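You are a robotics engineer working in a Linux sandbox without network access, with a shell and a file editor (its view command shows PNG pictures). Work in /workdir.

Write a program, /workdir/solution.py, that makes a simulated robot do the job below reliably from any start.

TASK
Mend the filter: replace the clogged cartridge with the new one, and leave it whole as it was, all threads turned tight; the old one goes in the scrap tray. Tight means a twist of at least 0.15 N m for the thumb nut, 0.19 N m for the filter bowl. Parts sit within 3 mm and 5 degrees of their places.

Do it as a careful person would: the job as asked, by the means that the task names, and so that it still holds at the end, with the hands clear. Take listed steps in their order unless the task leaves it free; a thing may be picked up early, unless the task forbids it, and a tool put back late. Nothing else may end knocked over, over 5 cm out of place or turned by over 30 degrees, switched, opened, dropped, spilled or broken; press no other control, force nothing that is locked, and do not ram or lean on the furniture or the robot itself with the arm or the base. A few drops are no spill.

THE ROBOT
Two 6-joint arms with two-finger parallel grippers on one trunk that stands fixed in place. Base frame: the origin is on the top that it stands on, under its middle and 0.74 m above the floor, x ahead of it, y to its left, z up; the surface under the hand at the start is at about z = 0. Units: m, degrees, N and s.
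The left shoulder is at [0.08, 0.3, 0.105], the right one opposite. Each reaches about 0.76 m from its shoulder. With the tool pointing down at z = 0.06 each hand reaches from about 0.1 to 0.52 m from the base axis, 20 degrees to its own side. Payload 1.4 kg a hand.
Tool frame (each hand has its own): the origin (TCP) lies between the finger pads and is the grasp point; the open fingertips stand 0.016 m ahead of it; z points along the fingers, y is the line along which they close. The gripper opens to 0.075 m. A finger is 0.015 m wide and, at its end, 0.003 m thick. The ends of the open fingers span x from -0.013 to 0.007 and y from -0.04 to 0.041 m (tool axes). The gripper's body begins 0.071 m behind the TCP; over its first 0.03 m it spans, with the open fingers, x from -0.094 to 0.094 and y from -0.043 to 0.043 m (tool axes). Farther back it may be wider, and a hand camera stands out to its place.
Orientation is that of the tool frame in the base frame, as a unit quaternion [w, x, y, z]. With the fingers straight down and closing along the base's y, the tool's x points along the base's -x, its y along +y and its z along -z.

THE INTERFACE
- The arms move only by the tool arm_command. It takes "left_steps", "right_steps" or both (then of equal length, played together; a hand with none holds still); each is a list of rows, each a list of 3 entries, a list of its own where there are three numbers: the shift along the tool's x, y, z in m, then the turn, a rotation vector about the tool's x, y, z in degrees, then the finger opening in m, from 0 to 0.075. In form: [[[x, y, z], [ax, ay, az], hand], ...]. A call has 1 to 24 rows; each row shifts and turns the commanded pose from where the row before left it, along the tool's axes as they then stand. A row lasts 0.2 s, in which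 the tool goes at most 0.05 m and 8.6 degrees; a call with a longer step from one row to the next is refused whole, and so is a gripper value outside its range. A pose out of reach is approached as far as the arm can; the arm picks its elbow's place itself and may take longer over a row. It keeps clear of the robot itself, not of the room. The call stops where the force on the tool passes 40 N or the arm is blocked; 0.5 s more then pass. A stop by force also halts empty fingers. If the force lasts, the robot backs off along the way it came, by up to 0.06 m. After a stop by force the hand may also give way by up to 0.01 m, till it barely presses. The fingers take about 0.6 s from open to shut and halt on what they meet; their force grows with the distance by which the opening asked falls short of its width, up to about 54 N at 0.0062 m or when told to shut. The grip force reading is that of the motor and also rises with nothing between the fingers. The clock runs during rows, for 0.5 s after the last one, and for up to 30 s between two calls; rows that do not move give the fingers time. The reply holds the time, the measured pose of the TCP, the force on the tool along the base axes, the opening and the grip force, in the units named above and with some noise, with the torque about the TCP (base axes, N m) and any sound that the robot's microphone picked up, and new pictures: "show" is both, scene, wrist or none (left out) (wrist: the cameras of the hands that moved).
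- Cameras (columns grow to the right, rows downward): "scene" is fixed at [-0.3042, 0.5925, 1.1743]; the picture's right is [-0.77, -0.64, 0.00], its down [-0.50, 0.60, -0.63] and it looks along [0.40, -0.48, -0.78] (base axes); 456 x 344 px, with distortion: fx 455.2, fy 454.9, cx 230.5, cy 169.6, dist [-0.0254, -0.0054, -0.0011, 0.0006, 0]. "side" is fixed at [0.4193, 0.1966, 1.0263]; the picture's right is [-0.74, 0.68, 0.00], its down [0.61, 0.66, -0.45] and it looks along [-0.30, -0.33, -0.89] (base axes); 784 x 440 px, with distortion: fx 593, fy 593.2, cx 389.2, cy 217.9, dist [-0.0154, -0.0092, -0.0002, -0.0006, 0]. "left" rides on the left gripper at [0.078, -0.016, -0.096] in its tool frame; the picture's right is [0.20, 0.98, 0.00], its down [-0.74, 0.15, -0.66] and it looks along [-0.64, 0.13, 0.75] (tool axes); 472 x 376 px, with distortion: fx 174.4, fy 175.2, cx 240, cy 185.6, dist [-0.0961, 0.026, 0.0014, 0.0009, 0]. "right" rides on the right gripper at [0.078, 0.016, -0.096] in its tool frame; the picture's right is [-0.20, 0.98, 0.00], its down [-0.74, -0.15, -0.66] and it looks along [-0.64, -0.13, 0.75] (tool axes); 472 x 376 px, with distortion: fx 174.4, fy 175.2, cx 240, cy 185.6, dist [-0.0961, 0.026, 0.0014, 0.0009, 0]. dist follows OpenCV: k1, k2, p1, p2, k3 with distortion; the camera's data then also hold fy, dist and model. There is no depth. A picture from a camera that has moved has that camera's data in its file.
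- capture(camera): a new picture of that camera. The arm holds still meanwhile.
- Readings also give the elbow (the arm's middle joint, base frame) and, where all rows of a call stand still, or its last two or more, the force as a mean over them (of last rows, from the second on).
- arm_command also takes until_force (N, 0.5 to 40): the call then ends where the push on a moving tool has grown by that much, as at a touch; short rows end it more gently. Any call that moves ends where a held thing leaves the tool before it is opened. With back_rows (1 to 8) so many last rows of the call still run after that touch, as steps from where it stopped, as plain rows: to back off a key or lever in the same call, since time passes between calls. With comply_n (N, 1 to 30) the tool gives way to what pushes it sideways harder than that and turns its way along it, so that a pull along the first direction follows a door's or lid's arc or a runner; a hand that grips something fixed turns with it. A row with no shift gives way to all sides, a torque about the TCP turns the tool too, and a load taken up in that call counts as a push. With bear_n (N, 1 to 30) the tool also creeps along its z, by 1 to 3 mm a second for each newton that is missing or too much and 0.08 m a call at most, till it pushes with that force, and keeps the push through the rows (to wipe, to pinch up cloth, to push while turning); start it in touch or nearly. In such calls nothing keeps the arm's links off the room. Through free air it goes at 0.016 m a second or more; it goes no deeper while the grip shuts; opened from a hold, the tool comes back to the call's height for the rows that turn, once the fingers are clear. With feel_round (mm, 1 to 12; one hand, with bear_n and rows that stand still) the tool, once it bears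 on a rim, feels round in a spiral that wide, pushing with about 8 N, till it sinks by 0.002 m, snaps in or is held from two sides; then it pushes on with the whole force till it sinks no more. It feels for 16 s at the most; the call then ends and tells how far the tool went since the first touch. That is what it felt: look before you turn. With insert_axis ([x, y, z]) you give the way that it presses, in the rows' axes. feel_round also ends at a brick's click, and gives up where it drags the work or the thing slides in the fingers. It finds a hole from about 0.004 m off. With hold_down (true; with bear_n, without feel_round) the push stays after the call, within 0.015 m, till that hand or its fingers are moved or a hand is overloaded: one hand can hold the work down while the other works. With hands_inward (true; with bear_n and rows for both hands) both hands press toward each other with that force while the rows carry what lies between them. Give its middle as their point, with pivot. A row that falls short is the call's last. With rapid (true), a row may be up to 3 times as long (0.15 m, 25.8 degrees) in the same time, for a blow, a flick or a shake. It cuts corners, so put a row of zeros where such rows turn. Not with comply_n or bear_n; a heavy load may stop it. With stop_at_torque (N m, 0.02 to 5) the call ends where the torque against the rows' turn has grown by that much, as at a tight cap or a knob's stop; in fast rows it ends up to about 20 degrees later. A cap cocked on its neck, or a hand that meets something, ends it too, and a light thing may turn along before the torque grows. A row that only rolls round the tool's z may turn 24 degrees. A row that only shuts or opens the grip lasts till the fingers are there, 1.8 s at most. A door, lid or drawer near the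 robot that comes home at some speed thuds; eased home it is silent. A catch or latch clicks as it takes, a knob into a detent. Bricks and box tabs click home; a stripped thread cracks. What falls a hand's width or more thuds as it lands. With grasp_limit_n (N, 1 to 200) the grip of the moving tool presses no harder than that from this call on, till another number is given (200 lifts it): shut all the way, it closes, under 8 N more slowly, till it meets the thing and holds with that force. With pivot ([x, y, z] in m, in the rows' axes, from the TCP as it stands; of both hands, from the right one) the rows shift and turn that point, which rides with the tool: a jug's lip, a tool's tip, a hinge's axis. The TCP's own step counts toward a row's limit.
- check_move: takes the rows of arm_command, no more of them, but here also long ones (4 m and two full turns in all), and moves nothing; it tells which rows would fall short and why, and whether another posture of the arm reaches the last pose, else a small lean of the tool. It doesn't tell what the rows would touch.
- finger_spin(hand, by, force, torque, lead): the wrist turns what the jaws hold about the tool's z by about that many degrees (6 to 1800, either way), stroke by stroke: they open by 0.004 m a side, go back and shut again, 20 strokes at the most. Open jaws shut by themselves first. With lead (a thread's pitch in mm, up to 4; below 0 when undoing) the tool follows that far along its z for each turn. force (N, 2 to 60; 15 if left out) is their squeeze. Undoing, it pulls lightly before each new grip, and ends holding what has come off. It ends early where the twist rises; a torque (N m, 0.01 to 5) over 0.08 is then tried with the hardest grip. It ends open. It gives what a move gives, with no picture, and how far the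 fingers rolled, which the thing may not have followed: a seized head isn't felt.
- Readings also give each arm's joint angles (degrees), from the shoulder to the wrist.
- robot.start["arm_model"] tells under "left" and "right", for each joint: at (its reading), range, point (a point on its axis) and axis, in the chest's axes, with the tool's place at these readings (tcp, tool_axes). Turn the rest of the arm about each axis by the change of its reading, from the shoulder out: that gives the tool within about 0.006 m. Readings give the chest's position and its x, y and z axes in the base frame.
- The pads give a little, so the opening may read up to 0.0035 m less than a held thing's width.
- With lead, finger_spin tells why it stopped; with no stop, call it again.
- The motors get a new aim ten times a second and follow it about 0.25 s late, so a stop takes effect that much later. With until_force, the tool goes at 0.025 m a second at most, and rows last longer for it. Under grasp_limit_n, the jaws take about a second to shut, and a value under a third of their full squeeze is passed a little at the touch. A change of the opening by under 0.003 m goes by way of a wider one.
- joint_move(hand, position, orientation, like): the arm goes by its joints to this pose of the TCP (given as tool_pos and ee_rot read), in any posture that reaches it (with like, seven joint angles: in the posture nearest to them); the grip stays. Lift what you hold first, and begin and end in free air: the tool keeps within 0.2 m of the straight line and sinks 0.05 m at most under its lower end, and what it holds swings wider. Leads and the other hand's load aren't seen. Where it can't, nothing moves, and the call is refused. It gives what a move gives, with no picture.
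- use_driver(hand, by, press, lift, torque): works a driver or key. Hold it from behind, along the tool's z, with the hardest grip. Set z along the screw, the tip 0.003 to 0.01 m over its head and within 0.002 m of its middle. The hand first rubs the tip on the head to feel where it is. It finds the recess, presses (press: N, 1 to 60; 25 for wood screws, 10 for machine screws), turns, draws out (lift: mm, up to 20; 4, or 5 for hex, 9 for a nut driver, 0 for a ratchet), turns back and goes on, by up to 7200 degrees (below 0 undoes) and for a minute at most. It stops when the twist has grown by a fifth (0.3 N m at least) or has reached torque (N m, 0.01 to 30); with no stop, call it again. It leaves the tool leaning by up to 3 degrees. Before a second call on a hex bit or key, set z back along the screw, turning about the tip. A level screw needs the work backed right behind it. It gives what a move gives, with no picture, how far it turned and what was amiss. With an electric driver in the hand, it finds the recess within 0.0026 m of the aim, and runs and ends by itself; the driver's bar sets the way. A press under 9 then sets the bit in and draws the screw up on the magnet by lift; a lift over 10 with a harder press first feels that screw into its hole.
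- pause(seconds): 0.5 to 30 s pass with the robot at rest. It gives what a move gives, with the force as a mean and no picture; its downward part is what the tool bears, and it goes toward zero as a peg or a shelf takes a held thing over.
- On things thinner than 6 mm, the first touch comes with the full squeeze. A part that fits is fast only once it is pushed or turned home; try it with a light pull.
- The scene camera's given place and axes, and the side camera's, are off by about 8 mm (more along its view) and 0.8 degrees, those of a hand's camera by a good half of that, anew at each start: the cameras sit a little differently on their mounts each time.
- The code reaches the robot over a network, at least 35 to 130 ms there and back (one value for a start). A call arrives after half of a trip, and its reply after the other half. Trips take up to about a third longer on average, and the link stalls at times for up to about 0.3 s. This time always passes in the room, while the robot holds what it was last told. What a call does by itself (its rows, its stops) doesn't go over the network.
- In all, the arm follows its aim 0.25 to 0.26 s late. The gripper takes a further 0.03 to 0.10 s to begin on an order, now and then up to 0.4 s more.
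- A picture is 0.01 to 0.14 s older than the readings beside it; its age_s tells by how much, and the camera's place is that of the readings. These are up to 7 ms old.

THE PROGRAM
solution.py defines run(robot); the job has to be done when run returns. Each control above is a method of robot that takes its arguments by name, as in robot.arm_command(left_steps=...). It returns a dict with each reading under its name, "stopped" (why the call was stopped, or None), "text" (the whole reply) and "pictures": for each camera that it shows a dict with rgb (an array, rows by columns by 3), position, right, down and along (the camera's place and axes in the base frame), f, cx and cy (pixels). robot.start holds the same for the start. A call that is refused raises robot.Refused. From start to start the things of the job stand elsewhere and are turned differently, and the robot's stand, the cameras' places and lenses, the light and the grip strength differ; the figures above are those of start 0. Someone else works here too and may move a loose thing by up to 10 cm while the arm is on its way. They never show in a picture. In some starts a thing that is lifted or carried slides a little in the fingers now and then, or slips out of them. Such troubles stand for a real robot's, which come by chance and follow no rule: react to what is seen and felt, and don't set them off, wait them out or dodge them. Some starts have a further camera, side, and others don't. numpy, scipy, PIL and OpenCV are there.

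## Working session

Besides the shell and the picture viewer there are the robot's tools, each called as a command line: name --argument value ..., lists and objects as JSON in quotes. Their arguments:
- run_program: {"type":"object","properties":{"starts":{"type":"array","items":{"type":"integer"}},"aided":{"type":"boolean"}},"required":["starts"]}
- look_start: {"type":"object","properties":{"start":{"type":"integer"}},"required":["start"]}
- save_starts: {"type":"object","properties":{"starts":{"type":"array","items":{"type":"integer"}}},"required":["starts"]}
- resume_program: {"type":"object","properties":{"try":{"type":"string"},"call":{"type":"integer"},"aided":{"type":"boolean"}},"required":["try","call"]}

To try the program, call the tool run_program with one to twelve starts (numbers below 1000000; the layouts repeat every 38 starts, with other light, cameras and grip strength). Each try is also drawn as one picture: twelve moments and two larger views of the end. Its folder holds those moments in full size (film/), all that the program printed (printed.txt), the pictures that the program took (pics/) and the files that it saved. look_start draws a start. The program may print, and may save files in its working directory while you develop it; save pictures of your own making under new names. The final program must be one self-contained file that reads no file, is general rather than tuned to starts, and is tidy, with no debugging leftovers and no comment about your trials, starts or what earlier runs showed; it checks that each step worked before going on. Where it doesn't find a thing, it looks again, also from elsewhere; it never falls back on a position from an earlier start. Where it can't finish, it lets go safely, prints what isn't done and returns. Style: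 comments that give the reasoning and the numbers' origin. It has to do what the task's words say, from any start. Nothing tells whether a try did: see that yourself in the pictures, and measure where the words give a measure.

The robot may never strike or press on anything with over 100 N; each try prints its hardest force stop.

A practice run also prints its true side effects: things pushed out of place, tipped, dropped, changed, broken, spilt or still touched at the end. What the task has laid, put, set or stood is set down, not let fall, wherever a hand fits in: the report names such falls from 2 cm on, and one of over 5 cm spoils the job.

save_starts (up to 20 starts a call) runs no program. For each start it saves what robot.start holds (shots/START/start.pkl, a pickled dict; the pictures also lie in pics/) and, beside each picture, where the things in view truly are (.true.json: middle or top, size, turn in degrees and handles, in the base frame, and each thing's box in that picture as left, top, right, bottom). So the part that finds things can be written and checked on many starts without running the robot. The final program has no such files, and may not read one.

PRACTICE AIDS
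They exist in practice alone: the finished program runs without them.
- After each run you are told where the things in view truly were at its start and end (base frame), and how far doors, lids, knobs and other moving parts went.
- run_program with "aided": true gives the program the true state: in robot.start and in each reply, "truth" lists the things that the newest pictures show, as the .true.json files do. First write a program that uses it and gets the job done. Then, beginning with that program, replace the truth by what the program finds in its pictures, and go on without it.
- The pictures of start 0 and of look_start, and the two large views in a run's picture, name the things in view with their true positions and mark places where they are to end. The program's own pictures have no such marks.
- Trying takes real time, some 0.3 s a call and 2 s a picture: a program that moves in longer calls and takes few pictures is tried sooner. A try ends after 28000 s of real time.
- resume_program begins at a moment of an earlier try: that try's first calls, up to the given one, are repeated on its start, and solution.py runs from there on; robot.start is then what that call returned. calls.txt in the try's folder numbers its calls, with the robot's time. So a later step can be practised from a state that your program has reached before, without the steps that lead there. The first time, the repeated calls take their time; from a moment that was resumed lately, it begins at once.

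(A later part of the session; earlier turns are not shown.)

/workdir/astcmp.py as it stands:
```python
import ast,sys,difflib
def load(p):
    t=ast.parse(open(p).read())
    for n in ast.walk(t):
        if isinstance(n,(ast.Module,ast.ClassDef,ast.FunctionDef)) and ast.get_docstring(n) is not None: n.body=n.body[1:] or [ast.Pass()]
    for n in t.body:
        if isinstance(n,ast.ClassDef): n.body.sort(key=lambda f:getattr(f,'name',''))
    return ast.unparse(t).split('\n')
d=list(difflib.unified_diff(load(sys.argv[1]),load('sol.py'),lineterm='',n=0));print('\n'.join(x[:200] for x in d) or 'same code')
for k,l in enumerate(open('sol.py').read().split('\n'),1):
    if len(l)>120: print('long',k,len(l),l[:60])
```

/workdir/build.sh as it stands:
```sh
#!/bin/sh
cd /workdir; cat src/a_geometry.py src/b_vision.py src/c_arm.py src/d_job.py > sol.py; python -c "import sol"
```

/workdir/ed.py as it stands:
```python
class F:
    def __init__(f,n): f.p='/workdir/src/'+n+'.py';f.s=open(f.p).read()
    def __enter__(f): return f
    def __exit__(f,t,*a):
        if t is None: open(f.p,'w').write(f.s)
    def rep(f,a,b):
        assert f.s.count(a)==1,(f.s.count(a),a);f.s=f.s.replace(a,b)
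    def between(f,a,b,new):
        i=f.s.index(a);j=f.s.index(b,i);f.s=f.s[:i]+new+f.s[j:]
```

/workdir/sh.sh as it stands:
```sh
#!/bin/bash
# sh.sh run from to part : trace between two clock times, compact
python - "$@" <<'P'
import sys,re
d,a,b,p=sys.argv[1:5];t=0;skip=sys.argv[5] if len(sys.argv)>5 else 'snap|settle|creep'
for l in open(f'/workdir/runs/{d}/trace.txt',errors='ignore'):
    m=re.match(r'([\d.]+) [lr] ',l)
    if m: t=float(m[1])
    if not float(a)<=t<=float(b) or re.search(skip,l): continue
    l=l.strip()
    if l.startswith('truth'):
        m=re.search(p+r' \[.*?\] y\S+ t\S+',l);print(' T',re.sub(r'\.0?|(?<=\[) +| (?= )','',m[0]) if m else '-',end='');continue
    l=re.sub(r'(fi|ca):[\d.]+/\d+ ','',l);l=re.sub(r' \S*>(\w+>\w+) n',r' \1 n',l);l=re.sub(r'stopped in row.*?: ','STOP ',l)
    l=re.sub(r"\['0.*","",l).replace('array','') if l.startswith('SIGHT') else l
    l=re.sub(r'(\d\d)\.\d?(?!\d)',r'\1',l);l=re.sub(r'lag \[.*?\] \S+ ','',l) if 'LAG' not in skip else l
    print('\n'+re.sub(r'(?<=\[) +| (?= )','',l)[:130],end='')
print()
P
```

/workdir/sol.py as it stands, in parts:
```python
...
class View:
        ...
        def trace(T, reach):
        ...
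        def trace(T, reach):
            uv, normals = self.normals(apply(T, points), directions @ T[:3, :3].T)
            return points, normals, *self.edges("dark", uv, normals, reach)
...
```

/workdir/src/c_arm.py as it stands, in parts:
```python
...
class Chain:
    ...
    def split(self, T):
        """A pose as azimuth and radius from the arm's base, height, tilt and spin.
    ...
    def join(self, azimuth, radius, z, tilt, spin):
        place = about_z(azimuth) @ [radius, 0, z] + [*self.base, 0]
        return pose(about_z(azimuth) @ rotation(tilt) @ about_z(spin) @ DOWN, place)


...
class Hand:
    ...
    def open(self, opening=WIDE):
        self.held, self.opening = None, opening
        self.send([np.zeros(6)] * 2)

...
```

run_program --starts '[2000,2001,2002,2003,2004,2005,2006,2007,2008,2009,2010,2011]' --aided true

```text
start 2000: the program ran to its end; ended at 776 s after 558 calls; force stops 0; side effects: none; picture: runs/044_start2000/film.png
truly, at the start (base frame, m): cartridge middle [0.228, 0.047, 0.022], turned -106.0 degrees; thumb nut middle [0.332, 0.163, 0.103], turned -135.0 degrees; filter bowl middle [0.332, 0.163, 0.084], turned -135.0 degrees; clogged cartridge middle [0.332, 0.163, 0.074], turned -135.0 degrees; scrap top [0.426, 0.407, 0.004], turned -117.0 degrees; scrap tray middle [0.426, 0.407, 0.018], turned -117.0 degrees; leaflet middle [0.498, -0.022, 0.133], turned -139.0 degrees
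truly, at the end (base frame, m): cartridge middle [0.333, 0.163, 0.074], turned -73.0 degrees; thumb nut middle [0.332, 0.163, 0.103], turned -114.0 degrees; filter bowl middle [0.332, 0.163, 0.084], turned -11.0 degrees; clogged cartridge middle [0.437, 0.42, 0.026], turned -120.0 degrees; scrap top [0.426, 0.407, 0.004], turned -117.0 degrees; scrap tray middle [0.426, 0.407, 0.018], turned -117.0 degrees
cpu 23 clock 776 looks 42

start 2001: the program ran to its end; ended at 861 s after 597 calls; force stops 0; side effects: none; picture: runs/044_start2001/film.png
truly, at the start (base frame, m): cartridge middle [0.134, -0.209, 0.022], turned -48.0 degrees; thumb nut middle [0.27, -0.1, 0.103], turned -90.0 degrees; filter bowl middle [0.27, -0.1, 0.084], turned -90.0 degrees; clogged cartridge middle [0.27, -0.1, 0.074], turned -90.0 degrees; scrap top [0.199, 0.114, 0.004], turned -109.0 degrees; dust mask middle [0.65, 0.4, 0.032], turned -70.0 degrees; scrap tray middle [0.199, 0.114, 0.018], turned -109.0 degrees; leaflet middle [0.6, -0.087, 0.133], turned -89.0 degrees
truly, at the end (base frame, m): cartridge middle [0.27, -0.1, 0.074], turned 32.0 degrees; thumb nut middle [0.27, -0.1, 0.103], turned -57.0 degrees; filter bowl middle [0.27, -0.1, 0.084], turned 34.0 degrees; clogged cartridge middle [0.196, 0.106, 0.026], turned -153.0 degrees; scrap top [0.199, 0.114, 0.004], turned -109.0 degrees; scrap tray middle [0.199, 0.114, 0.018], turned -109.0 degrees
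cpu 33 clock 861 looks 46

start 2002: the program ran to its end; ended at 825 s after 573 calls; force stops 0; side effects: none; picture: runs/044_start2002/film.png
truly, at the start (base frame, m): cartridge middle [0.191, -0.086, 0.022], turned -91.0 degrees; thumb nut middle [0.27, 0.0, 0.103], turned -90.0 degrees; filter bowl middle [0.27, 0.0, 0.084], turned -90.0 degrees; clogged cartridge middle [0.27, 0.0, 0.074], turned -90.0 degrees; scrap top [0.256, 0.238, 0.004], turned -89.0 degrees; scrap tray middle [0.256, 0.238, 0.018], turned -89.0 degrees; leaflet middle [0.529, -0.061, 0.133], turned -77.0 degrees; dust mask middle [0.65, 0.5, 0.032], turned -70.0 degrees
truly, at the end (base frame, m): cartridge middle [0.271, 0.0, 0.074], turned -110.0 degrees; thumb nut middle [0.27, 0.0, 0.103], turned -79.0 degrees; filter bowl middle [0.27, 0.0, 0.084], turned 29.0 degrees; clogged cartridge middle [0.256, 0.242, 0.026], turned -58.0 degrees; scrap top [0.256, 0.238, 0.004], turned -89.0 degrees; scrap tray middle [0.256, 0.238, 0.018], turned -89.0 degrees
cpu 24 clock 824 looks 45

start 2003: the program ran to its end; ended at 791 s after 555 calls; force stops 0; side effects: none; picture: runs/044_start2003/film.png
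truly, at the start (base frame, m): cartridge middle [0.198, -0.207, 0.022], turned -77.0 degrees; thumb nut middle [0.22, -0.05, 0.103], turned -90.0 degrees; filter bowl middle [0.22, -0.05, 0.084], turned -90.0 degrees; clogged cartridge middle [0.22, -0.05, 0.074], turned -90.0 degrees; scrap top [0.218, 0.164, 0.004], turned -98.0 degrees; leaflet middle [0.411, -0.166, 0.133], turned -93.0 degrees; scrap tray middle [0.218, 0.164, 0.018], turned -98.0 degrees; dust mask middle [0.6, 0.45, 0.032], turned -70.0 degrees
truly, at the end (base frame, m): cartridge middle [0.22, -0.051, 0.074], turned -108.0 degrees; thumb nut middle [0.22, -0.05, 0.103], turned -61.0 degrees; filter bowl middle [0.22, -0.05, 0.084], turned 28.0 degrees; clogged cartridge middle [0.219, 0.158, 0.026], turned -27.0 degrees; scrap top [0.219, 0.164, 0.004], turned -98.0 degrees; leaflet middle [0.411, -0.166, 0.133], turned -93.0 degrees; scrap tray middle [0.219, 0.164, 0.018], turned -98.0 degrees
cpu 26 clock 791 looks 43

start 2004: the program ran to its end; ended at 810 s after 569 calls; force stops 0; side effects: none; picture: runs/044_start2004/film.png
truly, at the start (base frame, m): cartridge middle [0.121, -0.134, 0.022], turned -98.0 degrees; thumb nut middle [0.27, 0.0, 0.103], turned -90.0 degrees; filter bowl middle [0.27, 0.0, 0.084], turned -90.0 degrees; clogged cartridge middle [0.27, 0.0, 0.074], turned -90.0 degrees; scrap top [0.307, 0.185, 0.004], turned -94.0 degrees; scrap tray middle [0.307, 0.185, 0.018], turned -94.0 degrees; leaflet middle [0.568, -0.078, 0.133], turned -105.0 degrees; dust mask middle [0.65, 0.5, 0.032], turned -70.0 degrees
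truly, at the end (base frame, m): cartridge middle [0.27, 0.0, 0.074], turned -170.0 degrees; thumb nut middle [0.27, 0.0, 0.103], turned -97.0 degrees; filter bowl middle [0.27, 0.0, 0.084], turned 25.0 degrees; clogged cartridge middle [0.31, 0.183, 0.026], turned -32.0 degrees; scrap top [0.307, 0.185, 0.004], turned -94.0 degrees; scrap tray middle [0.307, 0.185, 0.018], turned -94.0 degrees
cpu 24 clock 810 looks 46

start 2005: the program ran to its end; ended at 837 s after 561 calls; force stops 0; side effects: none; picture: runs/044_start2005/film.png
truly, at the start (base frame, m): cartridge middle [0.255, -0.241, 0.022], turned -88.0 degrees; thumb nut middle [0.27, -0.1, 0.103], turned -90.0 degrees; filter bowl middle [0.27, -0.1, 0.084], turned -90.0 degrees; clogged cartridge middle [0.27, -0.1, 0.074], turned -90.0 degrees; scrap top [0.229, 0.169, 0.004], turned -79.0 degrees; leaflet middle [0.483, -0.077, 0.133], turned -89.0 degrees; scrap tray middle [0.229, 0.169, 0.018], turned -79.0 degrees; dust mask middle [0.65, 0.4, 0.032], turned -70.0 degrees
truly, at the end (base frame, m): cartridge middle [0.271, -0.1, 0.074], turned -70.0 degrees; thumb nut middle [0.27, -0.1, 0.103], turned -66.0 degrees; filter bowl middle [0.27, -0.1, 0.084], turned 35.0 degrees; clogged cartridge middle [0.235, 0.167, 0.026], turned -125.0 degrees; scrap top [0.229, 0.169, 0.004], turned -79.0 degrees; scrap tray middle [0.229, 0.169, 0.018], turned -79.0 degrees; leaflet middle [0.483, -0.077, 0.133], turned -89.0 degrees
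the thumb nut left the fingers. @315
stopped in row 1 (right hand): the held thing left the tool; the comma @316
cpu 26 clock 837 looks 47

start 2006: the program ran to its end; ended at 845 s after 591 calls; force stops 0; side effects: none; picture: runs/044_start2006/film.png
truly, at the start (base frame, m): cartridge middle [0.266, -0.191, 0.022], turned -174.0 degrees; thumb nut middle [0.27, 0.05, 0.103], turned -90.0 degrees; filter bowl middle [0.27, 0.05, 0.084], turned -90.0 degrees; clogged cartridge middle [0.27, 0.05, 0.074], turned -90.0 degrees; scrap top [0.254, 0.31, 0.004], turned -107.0 degrees; scrap tray middle [0.254, 0.31, 0.018], turned -107.0 degrees; leaflet middle [0.568, -0.034, 0.133], turned -107.0 degrees; dust mask middle [0.65, 0.55, 0.032], turned -70.0 degrees
truly, at the end (base frame, m): cartridge middle [0.269, 0.05, 0.074], turned -142.0 degrees; thumb nut middle [0.27, 0.05, 0.103], turned -70.0 degrees; filter bowl middle [0.27, 0.05, 0.084], turned -53.0 degrees; clogged cartridge middle [0.255, 0.308, 0.026], turned -39.0 degrees; scrap top [0.254, 0.31, 0.004], turned -107.0 degrees; scrap tray middle [0.254, 0.31, 0.018], turned -107.0 degrees
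cpu 27 clock 845 looks 48

start 2007: the program ran to its end; ended at 923 s after 629 calls; force stops 0; side effects: none; picture: runs/044_start2007/film.png
truly, at the start (base frame, m): cartridge middle [0.227, -0.102, 0.022], turned 174.0 degrees; thumb nut middle [0.17, 0.05, 0.103], turned -90.0 degrees; filter bowl middle [0.17, 0.05, 0.084], turned -90.0 degrees; clogged cartridge middle [0.17, 0.05, 0.074], turned -90.0 degrees; scrap top [0.25, 0.322, 0.004], turned -89.0 degrees; scrap tray middle [0.25, 0.322, 0.018], turned -89.0 degrees; dust mask middle [0.55, 0.55, 0.032], turned -70.0 degrees; leaflet middle [0.512, 0.005, 0.133], turned -82.0 degrees
truly, at the end (base frame, m): cartridge middle [0.17, 0.05, 0.074], turned -134.0 degrees; thumb nut middle [0.17, 0.05, 0.103], turned -66.0 degrees; filter bowl middle [0.17, 0.05, 0.084], turned 1.0 degrees; clogged cartridge middle [0.248, 0.319, 0.026], turned -7.0 degrees; scrap top [0.25, 0.322, 0.004], turned -89.0 degrees; scrap tray middle [0.25, 0.322, 0.018], turned -89.0 degrees
the thumb nut left the fingers. @179
cpu 27 clock 922 looks 49

start 2008: the program ran to its end; ended at 894 s after 592 calls; force stops 0; side effects: none; picture: runs/044_start2008/film.png
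truly, at the start (base frame, m): cartridge middle [0.262, -0.191, 0.022], turned 10.0 degrees; thumb nut middle [0.27, -0.05, 0.103], turned -90.0 degrees; filter bowl middle [0.27, -0.05, 0.084], turned -90.0 degrees; clogged cartridge middle [0.27, -0.05, 0.074], turned -90.0 degrees; scrap top [0.225, 0.132, 0.004], turned -89.0 degrees; scrap tray middle [0.225, 0.132, 0.018], turned -89.0 degrees; dust mask middle [0.65, 0.45, 0.032], turned -70.0 degrees; leaflet middle [0.613, -0.039, 0.133], turned -96.0 degrees
truly, at the end (base frame, m): cartridge middle [0.27, -0.051, 0.074], turned -26.0 degrees; thumb nut middle [0.27, -0.05, 0.103], turned -68.0 degrees; filter bowl middle [0.27, -0.05, 0.084], turned 25.0 degrees; clogged cartridge middle [0.225, 0.137, 0.026], turned -57.0 degrees; scrap top [0.225, 0.132, 0.004], turned -89.0 degrees; scrap tray middle [0.225, 0.132, 0.018], turned -89.0 degrees
cpu 26 clock 894 looks 46

start 2009: the program ran to its end; ended at 1046 s after 769 calls; force stops 0; side effects: none; picture: runs/044_start2009/film.png
truly, at the start (base frame, m): cartridge middle [0.14, -0.177, 0.022], turned 53.0 degrees; thumb nut middle [0.27, 0.0, 0.103], turned -90.0 degrees; filter bowl middle [0.27, 0.0, 0.084], turned -90.0 degrees; clogged cartridge middle [0.27, 0.0, 0.074], turned -90.0 degrees; scrap top [0.377, 0.23, 0.004], turned -69.0 degrees; scrap tray middle [0.377, 0.23, 0.018], turned -69.0 degrees; dust mask middle [0.65, 0.5, 0.032], turned -70.0 degrees; leaflet middle [0.593, 0.001, 0.133], turned -94.0 degrees
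truly, at the end (base frame, m): cartridge middle [0.271, 0.0, 0.074], turned -12.0 degrees; thumb nut middle [0.27, 0.0, 0.103], turned -24.0 degrees; filter bowl middle [0.27, 0.0, 0.084], turned 30.0 degrees; clogged cartridge middle [0.381, 0.231, 0.026], turned -20.0 degrees; scrap top [0.377, 0.23, 0.004], turned -69.0 degrees; scrap tray middle [0.377, 0.23, 0.018], turned -69.0 degrees
the filter bowl does not go on. @848
cpu 35 clock 1046 looks 61

start 2010: the program ran to its end; ended at 932 s after 603 calls; force stops 0; side effects: none; picture: runs/044_start2010/film.png
truly, at the start (base frame, m): cartridge middle [0.149, -0.124, 0.022], turned -156.0 degrees; thumb nut middle [0.27, 0.0, 0.103], turned -90.0 degrees; filter bowl middle [0.27, 0.0, 0.084], turned -90.0 degrees; clogged cartridge middle [0.27, 0.0, 0.074], turned -90.0 degrees; scrap top [0.243, 0.208, 0.004], turned -70.0 degrees; scrap tray middle [0.243, 0.208, 0.018], turned -70.0 degrees; leaflet middle [0.597, -0.116, 0.133], turned -78.0 degrees; dust mask middle [0.65, 0.5, 0.032], turned -70.0 degrees
truly, at the end (base frame, m): cartridge middle [0.27, 0.0, 0.074], turned 166.0 degrees; thumb nut middle [0.27, 0.0, 0.103], turned -76.0 degrees; filter bowl middle [0.27, 0.0, 0.084], turned 24.0 degrees; clogged cartridge middle [0.244, 0.206, 0.026], turned -33.0 degrees; scrap top [0.243, 0.208, 0.004], turned -70.0 degrees; scrap tray middle [0.243, 0.208, 0.018], turned -70.0 degrees
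cpu 35 clock 932 looks 46

start 2011: the program ran to its end; ended at 874 s after 585 calls; force stops 0; side effects: none; picture: runs/044_start2011/film.png
truly, at the start (base frame, m): cartridge middle [0.355, 0.047, 0.022], turned -70.0 degrees; thumb nut middle [0.22, 0.05, 0.103], turned -90.0 degrees; filter bowl middle [0.22, 0.05, 0.084], turned -90.0 degrees; clogged cartridge middle [0.22, 0.05, 0.074], turned -90.0 degrees; scrap top [0.314, 0.224, 0.004], turned -104.0 degrees; scrap tray middle [0.314, 0.224, 0.018], turned -104.0 degrees; leaflet middle [0.564, 0.09, 0.133], turned -102.0 degrees; dust mask middle [0.6, 0.55, 0.032], turned -70.0 degrees
truly, at the end (base frame, m): cartridge middle [0.219, 0.05, 0.074], turned -56.0 degrees; thumb nut middle [0.22, 0.05, 0.103], turned -76.0 degrees; filter bowl middle [0.22, 0.05, 0.084], turned 26.0 degrees; clogged cartridge middle [0.31, 0.205, 0.026], turned -53.0 degrees; scrap top [0.314, 0.224, 0.004], turned -104.0 degrees; scrap tray middle [0.314, 0.224, 0.018], turned -104.0 degrees; leaflet middle [0.564, 0.09, 0.133], turned -102.0 degrees
cpu 25 clock 874 looks 44
```

```bash
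cd /workdir && for s in 2006 2007; do echo == $s; grep "prove" runs/044_start$s/trace.txt | sed -E 's/^([0-9.]+).*(sp-?[0-9]+).*(tz [-0-9.]+).*/\1 \2 \3/' | tr '\n' ';'; echo; done; ./sh.sh 044_start2005 300 345 nut | cut -c1-150; ./sh.sh 044_start2007 165 200 nut | cut -c1-150
```

```text
== 2006
671.2 sp67 tz 0.23;672.1 sp64 tz 0.19;673.1 sp61 tz 0.23;674.1 sp59 tz 0.28;675.2 sp56 tz 0.27;676.3 sp53 tz 0.45;677.3 sp51 tz 0.51;825.7 sp-70 tz 0.37;826.7 sp-72 tz 0.39;827.6 sp-75 tz 0.42;828.6 sp-78 tz 0.39;829.6 sp-81 tz 0.40;830.6 sp-82 tz 0.84;
== 2007
754.6 sp57 tz 0.24;755.6 sp55 tz 0.23;756.7 sp52 tz 0.28;757.8 sp49 tz 0.38;758.8 sp46 tz 0.41;759.9 sp44 tz 0.38;760.9 sp41 tz 0.57;907.3 sp-72 tz 0.29;908.4 sp-73 tz 0.36;909.4 sp-77 tz 0.43;910.5 sp-80 tz 0.50;

300 r regrip>shut n2 p [-0.3 0.4 101] sp-100 F [0 1 0] tz 0.02 op 25 53
303 r unscrew>roll n11 p [-1.8 1.3 104 ] sp100 F [-1 -3 0] tz 0.02 op 25 53
305 r unscrew>comes_off n3 p [-1.9 -0. 114] sp100 F [0 0 0] tz -0.06 op 25 53
306 r draw_off>go n3 p [-1. -0.3 134] sp100 F [-1 -2 -2] tz -0.01 op 25 54
307 r rise>go n2 p [-1.9 -0.4 150] sp100 F [-2 -1 -2] tz 0.05 op 25 52
WAY right [28 -257 0. ] sp0 lean 0 True
CHOSE put_aside>park thumb nut right room [67 49]
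LOOK 11 fixed p [-0.9 -0.8 146] held [0.1 -0.2 22 -0.2] T nut [0 -2 149] y-49 t2
310 r travel>go n4 p [-66 -58 150] sp99 F [1 2 3] tz -0.06 op 25 53
315 r travel>go n20 p [-19 -245 149] sp0 F [4 -1 2] tz 0.08 op 0.0 38 ['heard: thud']
>>> Another go: the thumb nut left the fingers.
315 r recover>ease n1 p [-19 -246 149] sp0 F [0 1 0] tz 0.03 op 0.0 39 STOP the held thing left the tool; the commanded pose is no
>>> Another go: STOP the held thing left the tool; the commanded pose is now the measured one.
316 r recover>ease n1 p [-19 -246 149] sp0 F [-1 0 0] tz 0.02 op 0.0 39
317 r recover>open n2 p [-19 -245 149] sp0 F [0 -1 0] tz 0.06 op 55 0
LOOK 12 fixed p [-18 -247 142] T nut [-21 -228 0] y165 t0
320 r approach>open n2 p [-18 -247 142] sp1 F [1 0 0] tz 0.02 op 75 0
321 r travel>go n1 p [-17 -247 147] sp1 F [0 1 -1] tz 0.01 op 75 0
323 r travel>go n8 p [-65 -62 148] sp-0 F [1 0 1] tz 0.09 op 75 0
324 r travel>go n4 p [-2. -2.1 149] sp-0 F [-3 -3 -4] tz -0.00 op 75 0
325 r hover>go n1 p [-1.7 -1.6 149] sp-0 F [-1 -2 0] tz 0.01 op 75 0
LOOK 13 fixed p [0.3 -0.7 149] T nut [-21 -228 0] y165 t0
LEVEL thumb nut None ['0.01', '0.02']
SIGHT thumb nut (([-22 , -228, -0.2]), 'up') ['1.00', '0.52', '0.45', '0.39', '0.48']
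SIGHT thumb nut False 
WAY right [-40 276 13 ] sp-60 lean 20 True
CHOSE scrap>take>slide_off clogged cartridge right room [41 25]
332 r approach>open n2 p [0.3 -0.7 149] sp0 F [0 0 1] tz 0.03 op 75 0
333 r travel>go n2 p [-1.6 -0.5 151 ] sp-0 F [4 2 3] tz -0.02 op 75 0
334 r hover>go n1 p [-1.7 -0.4 150] sp-0 F [1 1 1] tz 0.03 op 75 0
LOOK 14 fixed p [-0.4 -0.2 151] T nut [-21 -228 0] y165 t0
337 r hover>go n3 p [-0.4 0.4 107] sp0 F [-1 -1 -2] tz -0.04 op 75 0
LOOK 15 fixed p [0.6 -0.3 105] T nut [-21 -228 0] y165 t0
341 r straddle>open n2 p [0.7 -0.5 105] sp-0 F [1 1 1] tz -0.01 op 58 0
343 r regrip>go n4 p [0.3 -0.1 52] sp-0 F [2 2 3] tz 0.03 op 58 0

LOOK 9 fixed p [1.1 -0.6 150] T nut [0 0 96] y-90 t0
167 l hover>go n3 p [-0.3 -0.3 112] sp-100 F [0 -1 2] tz 0.03 op 74 0
LOOK 10 fixed p [-1.5 0.1 110] T nut [0 0 96] y-90 t0
171 l straddle>open n2 p [-1.3 0.1 108] sp-100 F [0 -1 0] tz 0.00 op 56 0
172 l regrip>go n3 p [0.2 0.5 94] sp-100 F [0 -1 2] tz 0.06 op 56 0
174 l regrip>shut n2 p [-1.1 -0.7 94] sp-100 F [2 0 -1] tz 0.02 op 28 45
175 l unscrew>comes_off n3 p [-1. 0.8 94] sp-100 F [0 3 -10] tz 0.05 op 28 46
176 l unscrew>comes_off n1 p [-0.8 -0.9 94] sp-100 F [0 -3 2] tz 0.05 op 28 45
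178 l unscrew>roll n12 p [5.8 -24 95] sp-12 F [0 -1 -1] tz 0.03 op 0.0 15 STOP the held thing left the tool; the commanded pose is
>>> Another go: the thumb nut left the fingers.
179 l recover>ease n1 p [5.9 -23 95] sp-12 F [0 -1 -1] tz -0.02 op 0.0 16
181 l recover>open n2 p [4.2 -20 95 ] sp-11 F [0 0 0] tz -0.01 op 56 0
182 l rise>go n5 p [2.3 -15 150] sp-11 F [-2 6 -6] tz -0.05 op 56 0
LOOK 11 fixed p [3. -16 149] T nut [0 0 96] y-86 t0
184 l approach>open n2 p [2.7 -16 149] sp-11 F [0 1 -1] tz -0.02 op 75 0
186 l travel>go n2 p [-2. 3.1 150] sp0 F [2 -3 1] tz -0.03 op 75 0
186 l hover>go n1 p [-2.3 3. 150] sp0 F [1 -1 1] tz -0.02 op 75 0
LOOK 12 fixed p [-0.6 0.6 150] T nut [0 0 96] y-86 t0
LEVEL thumb nut 94 ['1.00', '1.00']
191 l approach>open n2 p [-0.6 0.6 150] sp0 F [0 0 -1] tz 0.03 op 75 0
194 l travel>go n13 p [-0. -1.5 151] sp-99 F [-1 2 -4] tz 0.05 op 75 0
195 l hover>go n1 p [0.1 -1.7 151] sp-99 F [1 0 0] tz -0.03 op 75 0
LOOK 13 fixed p [-0.5 0.5 150] T nut [0 0 96] y-86 t0
198 l hover>go n3 p [0.1 1.3 112] sp-100 F [-1 -1 3] tz 0.02 op 75 0
```

```bash
cd /workdir && ./sh.sh 044_start2009 660 870 bowl 'snap|settle|creep|touch>go' | cut -c1-150; grep "creep" runs/044_start2009/trace.txt | awk '$1>690 && $1<850' | sed -E 's/^([0-9.]+).* p (\[[^]]*\]).*lag (\[[^]]*\]).*/\1 \2 \3/' | head -24
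```

```text
662 r screw_on>roll n21 p [-3.2 1.3 97] sp-75 F [-2 -2 -1] tz 0.11 op 25 53
663 r screw_on>open n2 p [-2.7 1.1 97] sp-75 F [0 0 0] tz 0.01 op 43 0
666 r screw_on>roll n11 p [0.6 -0.2 98] sp100 F [2 6 1] tz -0.04 op 43 0
667 r regrip>go n1 p [-0.4 0.6 97] sp100 F [1 1 0] tz 0.02 op 43 0
668 r regrip>shut n2 p [-0.9 0.3 97] sp100 F [1 1 0] tz 0.04 op 25 53
675 r screw_on>roll n21 p [-2.3 0.9 97] sp-75 F [6 6 4] tz 0.07 op 25 53
676 r screw_on>open n2 p [-1.1 0.2 97] sp-75 F [2 2 2] tz 0.01 op 43 0
679 r screw_on>roll n11 p [-0.3 -0.1 96] sp100 F [-2 -4 -3] tz -0.08 op 43 0
680 r regrip>go n1 p [-0.7 0.6 96] sp100 F [3 5 2] tz 0.09 op 43 0
681 r regrip>shut n2 p [-0.4 0.2 96] sp100 F [1 2 0] tz -0.03 op 25 53
684 r screw_on>roll n21 p [-0.3 -2. 97] sp53 F [1 3 2] tz -0.04 op 25 53 STOP the torque grew by the amount asked; the commanded p
685 r prove>roll n2 p [-0. -2.1 97] sp52 F [-1 -2 0] tz 0.08 op 25 53
686 r prove>roll n2 p [-0.1 -2.2 97 ] sp50 F [-1 -3 0] tz 0.17 op 25 52
687 r prove>roll n2 p [-0.2 -2.1 97 ] sp47 F [-3 -1 0] tz 0.24 op 25 52
688 r prove>roll n2 p [-0.7 -2.6 96] sp44 F [-4 -9 0] tz 0.36 op 25 53
689 r prove>roll n2 p [-0.5 -2.5 97] sp41 F [-1 -3 0] tz 0.31 op 25 53
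690 r prove>roll n2 p [-0.2 -2.3 97] sp39 F [4 5 3] tz 0.46 op 25 53
691 r prove>roll n2 p [-0.4 -2.5 97] sp36 F [0 0 1] tz 0.39 op 25 54
692 r leave>open n2 p [-0.2 -0.6 96] sp34 F [0 0 0] tz 0.10 op 55 0
693 r hover>go n2 p [1. -1. 114] sp34 F [-5 -8 -5] tz -0.03 op 55 0
LOOK 36 fixed p [0.8 0.8 112] T bowl [2 -182 0] y-93 t0
LEVEL thumb nut 95 ['1.00', '1.00']
697 r rise>go n3 p [1.6 2.4 146] sp34 F [0 -1 -3] tz -0.02 op 55 0
WAY right [0.9 -183 24] sp0 lean 0 True
CHOSE screw_on>take>pick filter bowl right room [96 57]
699 r pick>open n2 p [2.4 3.4 147] sp34 F [0 0 0] tz 0.03 op 74 0
701 r travel>go n7 p [-92 -134 151] sp34 F [4 3 3] tz 0.05 op 74 0
703 r travel>go n8 p [-34 -203 150] sp1 F [3 2 3] tz 0.04 op 74 0
704 r travel>go n2 p [-0.5 -185 150] sp1 F [-5 -2 -4] tz -0.04 op 74 0
LOOK 37 fixed p [0.6 -184 149] T bowl [2 -182 0] y-93 t0
SIGHT filter bowl (([2.3, -182, 0.1]), 'up') ['1.00', '1.00', '0.34', '0.29', '0.24', '0.31', '0.12', '0.33', '0.06', '0.50', '0.1
706 r close_in>open n2 p [0.7 -184 149] sp0 F [-2 0 -1] tz -0.01 op 74 0
707 r close_in>go n3 p [1.3 -183 84] sp0 F [3 2 1] tz 0.04 op 74 0
LOOK 38 fixed p [2.1 -184 84] T bowl [2 -182 0] y-93 t0
SIGHT filter bowl (([2.3, -182, 0.1]), 'up') ['1.00', '0.97', '0.30', '0.25', '0.27', '0.20', '0.01', '0.20', '0.27', '0.25', '0.2
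711 r close_in>go n5 p [1.7 -183 29] sp0 F [0 0 2] tz 0.03 op 74 0
LOOK 39 fixed p [2.4 -184 27] T bowl [2 -182 0] y-93 t0
SIGHT filter bowl (([1.9, -183, 0.6]), 'up') 
714 r close_in>go n1 p [1.7 -184 24] sp0 F [3 0 2] tz 0.05 op 74 0
716 r close_in>shut n2 p [1.7 -183 23] sp0 F [1 -1 1] tz -0.03 op 51 31
718 r close_in>go n4 p [1.5 -183 24] sp0 F [-2 0 -2] tz 0.06 op 51 31
720 r rise>go n9 p [1.9 -182 147] sp0 F [-1 0 -2] tz -0.01 op 51 31
LOOK 40 fixed p [2.5 -182 148] held [-0.2 -0. 52 0.2] T bowl [1 -183 146] y-92 t4
722 r travel>go n2 p [-34 -202 148 ] sp0 F [4 2 2] tz -0.03 op 51 31
726 r travel>go n16 p [-94 -134 148] sp100 F [0 0 0] tz -0.03 op 51 30
728 r travel>go n7 p [-2. 1.1 147] sp100 F [-2 -8 -6] tz 0.06 op 51 31
LOOK 41 fixed p [-2.1 1. 143] held [0.1 0.2 54 -0. ] T bowl [-5 -1 142] y32 t6
730 r hover>go n3 p [-0.6 -0.1 116] sp100 F [-2 -4 -3] tz -0.03 op 51 30
LOOK 42 fixed p [0.7 0.9 118] held [0.2 0.2 54 -0.1] T bowl [0 2 116] y32 t1
737 r hover>go n1 p [0.6 0.5 118] sp100 F [0 2 0] tz 0.03 op 51 30
LOOK 43 fixed p [0.8 0.9 118] held [0.2 0.2 54 -0.1] T bowl [0 2 117] y32 t1
738 r hover>go n1 p [0.8 0.9 118] sp100 F [1 1 0] tz -0.01 op 51 31
LOOK 44 fixed p [0.8 0.9 118] held [0.2 0.2 54 -0.1] T bowl [0 2 117] y32 t1
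740 r hover>go n1 p [0.1 0.7 119] sp100 F [0 2 0] tz 0.02 op 51 31
LOOK 45 fixed p [-0.2 -1. 118] held [0.2 0.2 54 -0.1] T bowl [-1 0 116] y32 t1
744 r screw_on>go n2 p [-2.8 -4.5 100] sp100 F [2 4 2] tz 0.07 op 51 30
745 r screw_on>go n3 p [-1.7 -5.1 80 ] sp100 F [2 3 1] tz -0.00 op 51 31
746 r hover>go n2 p [-1.7 -6.3 64] sp100 F [2 7 3] tz -0.06 op 51 31
LOOK 46 fixed p [0.2 0.1 64] held [0.2 0.2 54 -0.1] T bowl [0 1 62] y32 t1
>>> Another go: the filter bowl does not go on.
849 r recover>ease n1 p [3. 0.9 63] sp100 F [0 0 0] tz 0.02 op 51 31
850 r put_away>comes_off n3 p [3. 1.5 74] sp100 F [2 4 0] tz 0.03 op 51 30
851 r draw_off>go n4 p [1.8 0.8 99] sp101 F [0 -1 -1] tz -0.09 op 51 30
853 r draw_off>go n3 p [1.5 0.5 118] sp100 F [-2 -4 -4] tz -0.00 op 51 30
854 r draw_off>go n4 p [-0.3 1.2 137 ] sp100 F [3 6 4] tz 0.01 op 51 30
855 r rise>go n2 p [0.6 5.1 151] sp100 F [2 2 1] tz 0.05 op 51 30
WAY right [0.8 -184 0. ] sp30 lean 0 True
CHOSE recover>put_away>park filter bowl right room [114 55]
LOOK 47 fixed p [1.9 4.5 146] held [-0. -0.1 60 -1. ] T bowl [-1 2 141] y31 t7
859 r travel>go n7 p [-95 -133 153] sp100 F [3 2 3] tz 0.05 op 51 31
862 r travel>go n12 p [-34 -203 152] sp30 F [-3 -1 -3] tz 0.05 op 51 30
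863 r travel>go n2 p [1. -183 153] sp30 F [-4 -1 -6] tz -0.08 op 51 31
LOOK 48 fixed p [1.3 -183 153] held [0.1 0. 60 -1.1] T bowl [-2 -184 147] y-65 t8
866 r set_down>go n9 p [2.1 -183 30] sp30 F [0 0 1] tz -0.01 op 51 30
LOOK 49 fixed p [1.5 -185 24] held [0.1 -0.1 60 -1.1] T bowl [2 -183 19] y-65 t2
753.3 [-1.9 -4.3 57.3] [-0.1  0.3  0.6]
754.1 [-2.2 -4.5 55.1] [-0.4  0.   0.8]
754.9 [-1.7 -4.7 55. ] [ 0.  -0.4  3.2]
755.6 [-2.  -4.6 54.7] [-0.2 -0.4  5.5]
756.4 [-1.6 -4.5 54.4] [ 0.2 -0.4  7.6]
758.5 [ 1.   1.9 62.3] [0.5 1.3 6. ]
759.4 [-0.1 -1.  58.3] [-0.3 -1.1  4.2]
760.2 [ 0.  -0.1 56. ] [-0.3 -0.3  4.4]
761.0 [-0.   0.2 53.9] [-0.4  0.   4.7]
761.8 [-0.6  0.6 51.5] [-1.1  0.5  4.7]
762.6 [ 0.8 -0.  50.9] [ 0.5 -0.4  6.6]
763.4 [ 0.7  0.1 50.4] [ 0.6 -0.4  8.5]
765.4 [-0.5  1.7 56.3] [0.2 0.4 1.3]
766.2 [-0.5 -0.1 53.8] [ 0.3 -1.   0.9]
767.0 [-0.6  0.7 52.3] [ 0.1 -0.4  1.8]
767.8 [-1.1  0.5 50.9] [-0.4 -0.5  2.7]
768.6 [-0.6  0.2 51. ] [ 0.1 -1.   5.1]
769.4 [-1.1  0.6 50.8] [-0.4 -0.6  7.3]
770.2 [-1.   0.5 50.7] [-0.2 -0.7  9.5]
772.2 [-0.2  0.5 55.4] [0.4 1.8 0.4]
773.0 [-0.8 -1.2 54.4] [-0.4  0.1  1.6]
774.0 [-0.4 -0.7 53. ] [-0.   0.3  2.7]
774.9 [-0.2 -0.7 51.4] [0.2 0.5 3.4]
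775.7 [ 0.1 -0.6 51.5] [0.3 0.  6. ]
```

```bash
cd /workdir && cat > q16.py <<'E'
"""touch results in screw_on: q16.py GLOB"""
import re,glob,sys
for d in sorted(sum((glob.glob('runs/'+g) for g in sys.argv[1].split(',')),[])):
    out=[];last=None
    for l in open(d+'/trace.txt',errors='ignore'):
        m=re.match(r'([\d.]+) [lr] (\S+) n\d+ p \[(.*?)\].*lag \[(.*?)\].* op ([\d.]+)',l)
        if not m: continue
        st=m[2];p=[float(x) for x in m[3].split()]
        if 'screw_on' in st and 'creep' in st and 'park' not in st: last=(st,p,float(m[5]));continue
        if last:
            s,q,op=last;last=None
            if op>40: out.append(('| ' if 'find_hole' not in s else '')+'%.1f'%q[2])
        if out and st=='screw_on>ease' and float(m[5])>40: out.append('(ease %.1f)'%p[2])
    print(d[5:],' '.join(out))
E
python q16.py '044_*,039_*,033_*,029_*,028_*,027_*' | awk '{print substr($0,1,170)}'; grep -h "regrip>shut" runs/044_*/trace.txt runs/039_*/trace.txt runs/02[789]_*/trace.txt | sed -E 's/.*op ([0-9.]+) ([0-9]+).*/\1 \2/' | awk '$1<31 && $2>35 {printf "%.1f\n",$1}' | sort -n | uniq -c | tr '\n' ';'
```

```text
027_start13 | 51.1 47.7 (ease 47.6)
027_start14 | 51.5 47.9 (ease 47.6)
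027_start15 | 50.7 48.2 (ease 47.1)
027_start16 | 50.5 48.6 (ease 48.0)
027_start17 | 52.4 47.8 (ease 46.4)
027_start18 | 50.2 48.5 (ease 47.8)
027_start19 
027_start20 | 49.7 48.0 (ease 47.7)
027_start22 
027_start36 | 52.2 47.8 (ease 47.4)
027_start8 | 49.3 48.1 (ease 48.9)
027_start9 | 51.3 48.1 (ease 48.0)
028_start19 
028_start22 | 51.0 48.1 (ease 47.2)
028_start23 
028_start24 | 49.7 48.1 (ease 47.5)
028_start26 | 51.7 47.9 (ease 47.0)
028_start27 | 52.1 48.6 (ease 46.3)
028_start28 
028_start29 | 51.2 47.7 (ease 46.6)
028_start30 | 49.9 48.0 (ease 46.9)
028_start31 | 51.0 48.5 (ease 45.4)
028_start32 
028_start33 | 50.5 47.8 (ease 47.1)
029_start0 | 51.8 48.4 (ease 47.5)
029_start11 | 50.7 48.3 (ease 48.1)
029_start12 | 52.2 48.1 (ease 48.7)
029_start19 | 50.6 48.2 (ease 47.8)
029_start2 | 52.2 48.2 (ease 47.8)
029_start23 | 45.7 48.2 (ease 47.6)
029_start28 | 52.3 47.8 (ease 48.6)
029_start32 | 55.4 47.7 (ease 46.7)
029_start34 | 52.5 47.6 (ease 50.1)
029_start35 | 57.1 47.9 (ease 47.6)
029_start37 | 51.9 48.1 (ease 48.0)
029_start6 | 52.1 48.1 (ease 49.0)
033_start39 
033_start51 
033_start53 | 53.0 48.2 (ease 47.4)
033_start55 | 52.5 48.0 (ease 47.2)
033_start58 | 52.1 48.1 (ease 47.3)
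033_start60 | 52.2 48.1 (ease 47.5)
033_start61 
033_start62 | 51.9 48.2 (ease 48.1)
033_start63 | 51.8 48.7 (ease 47.9)
033_start64 | 51.9 48.6 (ease 47.4)
039_start1009 
039_start101 | 50.9 48.0 (ease 47.7)
039_start102 
039_start103 | 56.6 49.7 (ease 45.8)
039_start104 | 50.3 48.3 (ease 48.7)
039_start105 | 51.1 48.1 (ease 47.6)
039_start77 
039_start79 | 51.3 47.7 (ease 46.4)
039_start80 | 52.8 48.1 (ease 45.8)
039_start86 
044_start2000 | 51.8 48.2 (ease 48.5)
044_start2001 | 50.9 48.4 (ease 47.4)
044_start2002 | 52.1 48.2 (ease 47.9)
044_start2003 | 52.9 48.3 (ease 46.3)
044_start2004 | 51.9 48.0 (ease 48.7)
044_start2005 | 52.4 48.2 (ease 47.9)
044_start2006 | 53.4 48.5 (ease 47.8)
044_start2007 | 48.4 47.9 (ease 45.5)
044_start2008 | 52.6 48.1 (ease 47.0)
044_start2009 | 54.4 50.4 50.7 51.3 50.7 51.0 51.2 54.9 50.6 54.9 56.8 57.3 60.1 60.7 60.8 57.6 56.3 57.1 57.3 60.3 | 56.7 51.4 47.6 (ease 47.4)
044_start2010 | 52.6 47.8 (ease 50.3)
044_start2011 | 52.5 48.3 (ease 46.9)
     11 25.0;     39 25.1;    131 25.2;     83 25.3;    135 25.4;    176 25.5;    130 25.6;    278 25.7;    179 25.8;     60 25.9;      5 26.0;      1 28.0;
```

```bash
cd /workdir && grep -h ">shut" runs/04*/trace.txt runs/03*/trace.txt runs/02[789]_*/trace.txt | sed -E 's/^[0-9.]+ [lr] \S*(regrip|close_in)>shut.*op ([0-9.]+) ([0-9]+).*/\1 \2 \3/' | awk '{k=($2>40?"bowl":($3>35?"nut":"cart")); printf "%s %s %.1f\n",k,$1,int($2*2+0.5)/2}' | sort -k1,2 -k3n | uniq -c | awk '{printf "%s %s %s:%s; ",$2,$3,$4,$1}'
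```

```text
bowl close_in 43.5:1; bowl close_in 45.0:1; bowl close_in 50.5:10; bowl close_in 51.0:32; bowl close_in 51.5:51; bowl close_in 52.0:1; bowl regrip 50.5:1; bowl regrip 51.0:323; bowl regrip 51.5:492; bowl regrip 52.0:6; cart close_in 28.5:17; cart close_in 29.0:42; cart close_in 29.5:18; cart regrip 28.5:10; cart regrip 29.0:39; cart regrip 29.5:27; nut close_in 25.0:29; nut close_in 25.5:54; nut close_in 26.0:8; nut close_in 26.5:1; nut regrip 25.0:241; nut regrip 25.5:1058; nut regrip 26.0:306; nut regrip 28.0:1; 
```

```bash
cd /workdir && python - <<'E'
from ed import F
with F('c_arm') as f:
    f.rep('''        if abs(self.gap - part.width) > 0.004:  # the pads give by 3.5 mm at most
''','''        # The pads give by 3.5 mm at most. A gap wider than the part means that they have caught something else.
        if not part.width - 0.004 < self.gap < 2 * part.radius + 0.0005:
''')
E
./build.sh; python astcmp.py bak/sol_044.py; cp sol.py bak/sol_045.py
```

```text
--- 
+++ 
@@ -692 +692 @@
-        if abs(self.gap - part.width) > 0.004:
+        if not part.width - 0.004 < self.gap < 2 * part.radius + 0.0005:
```

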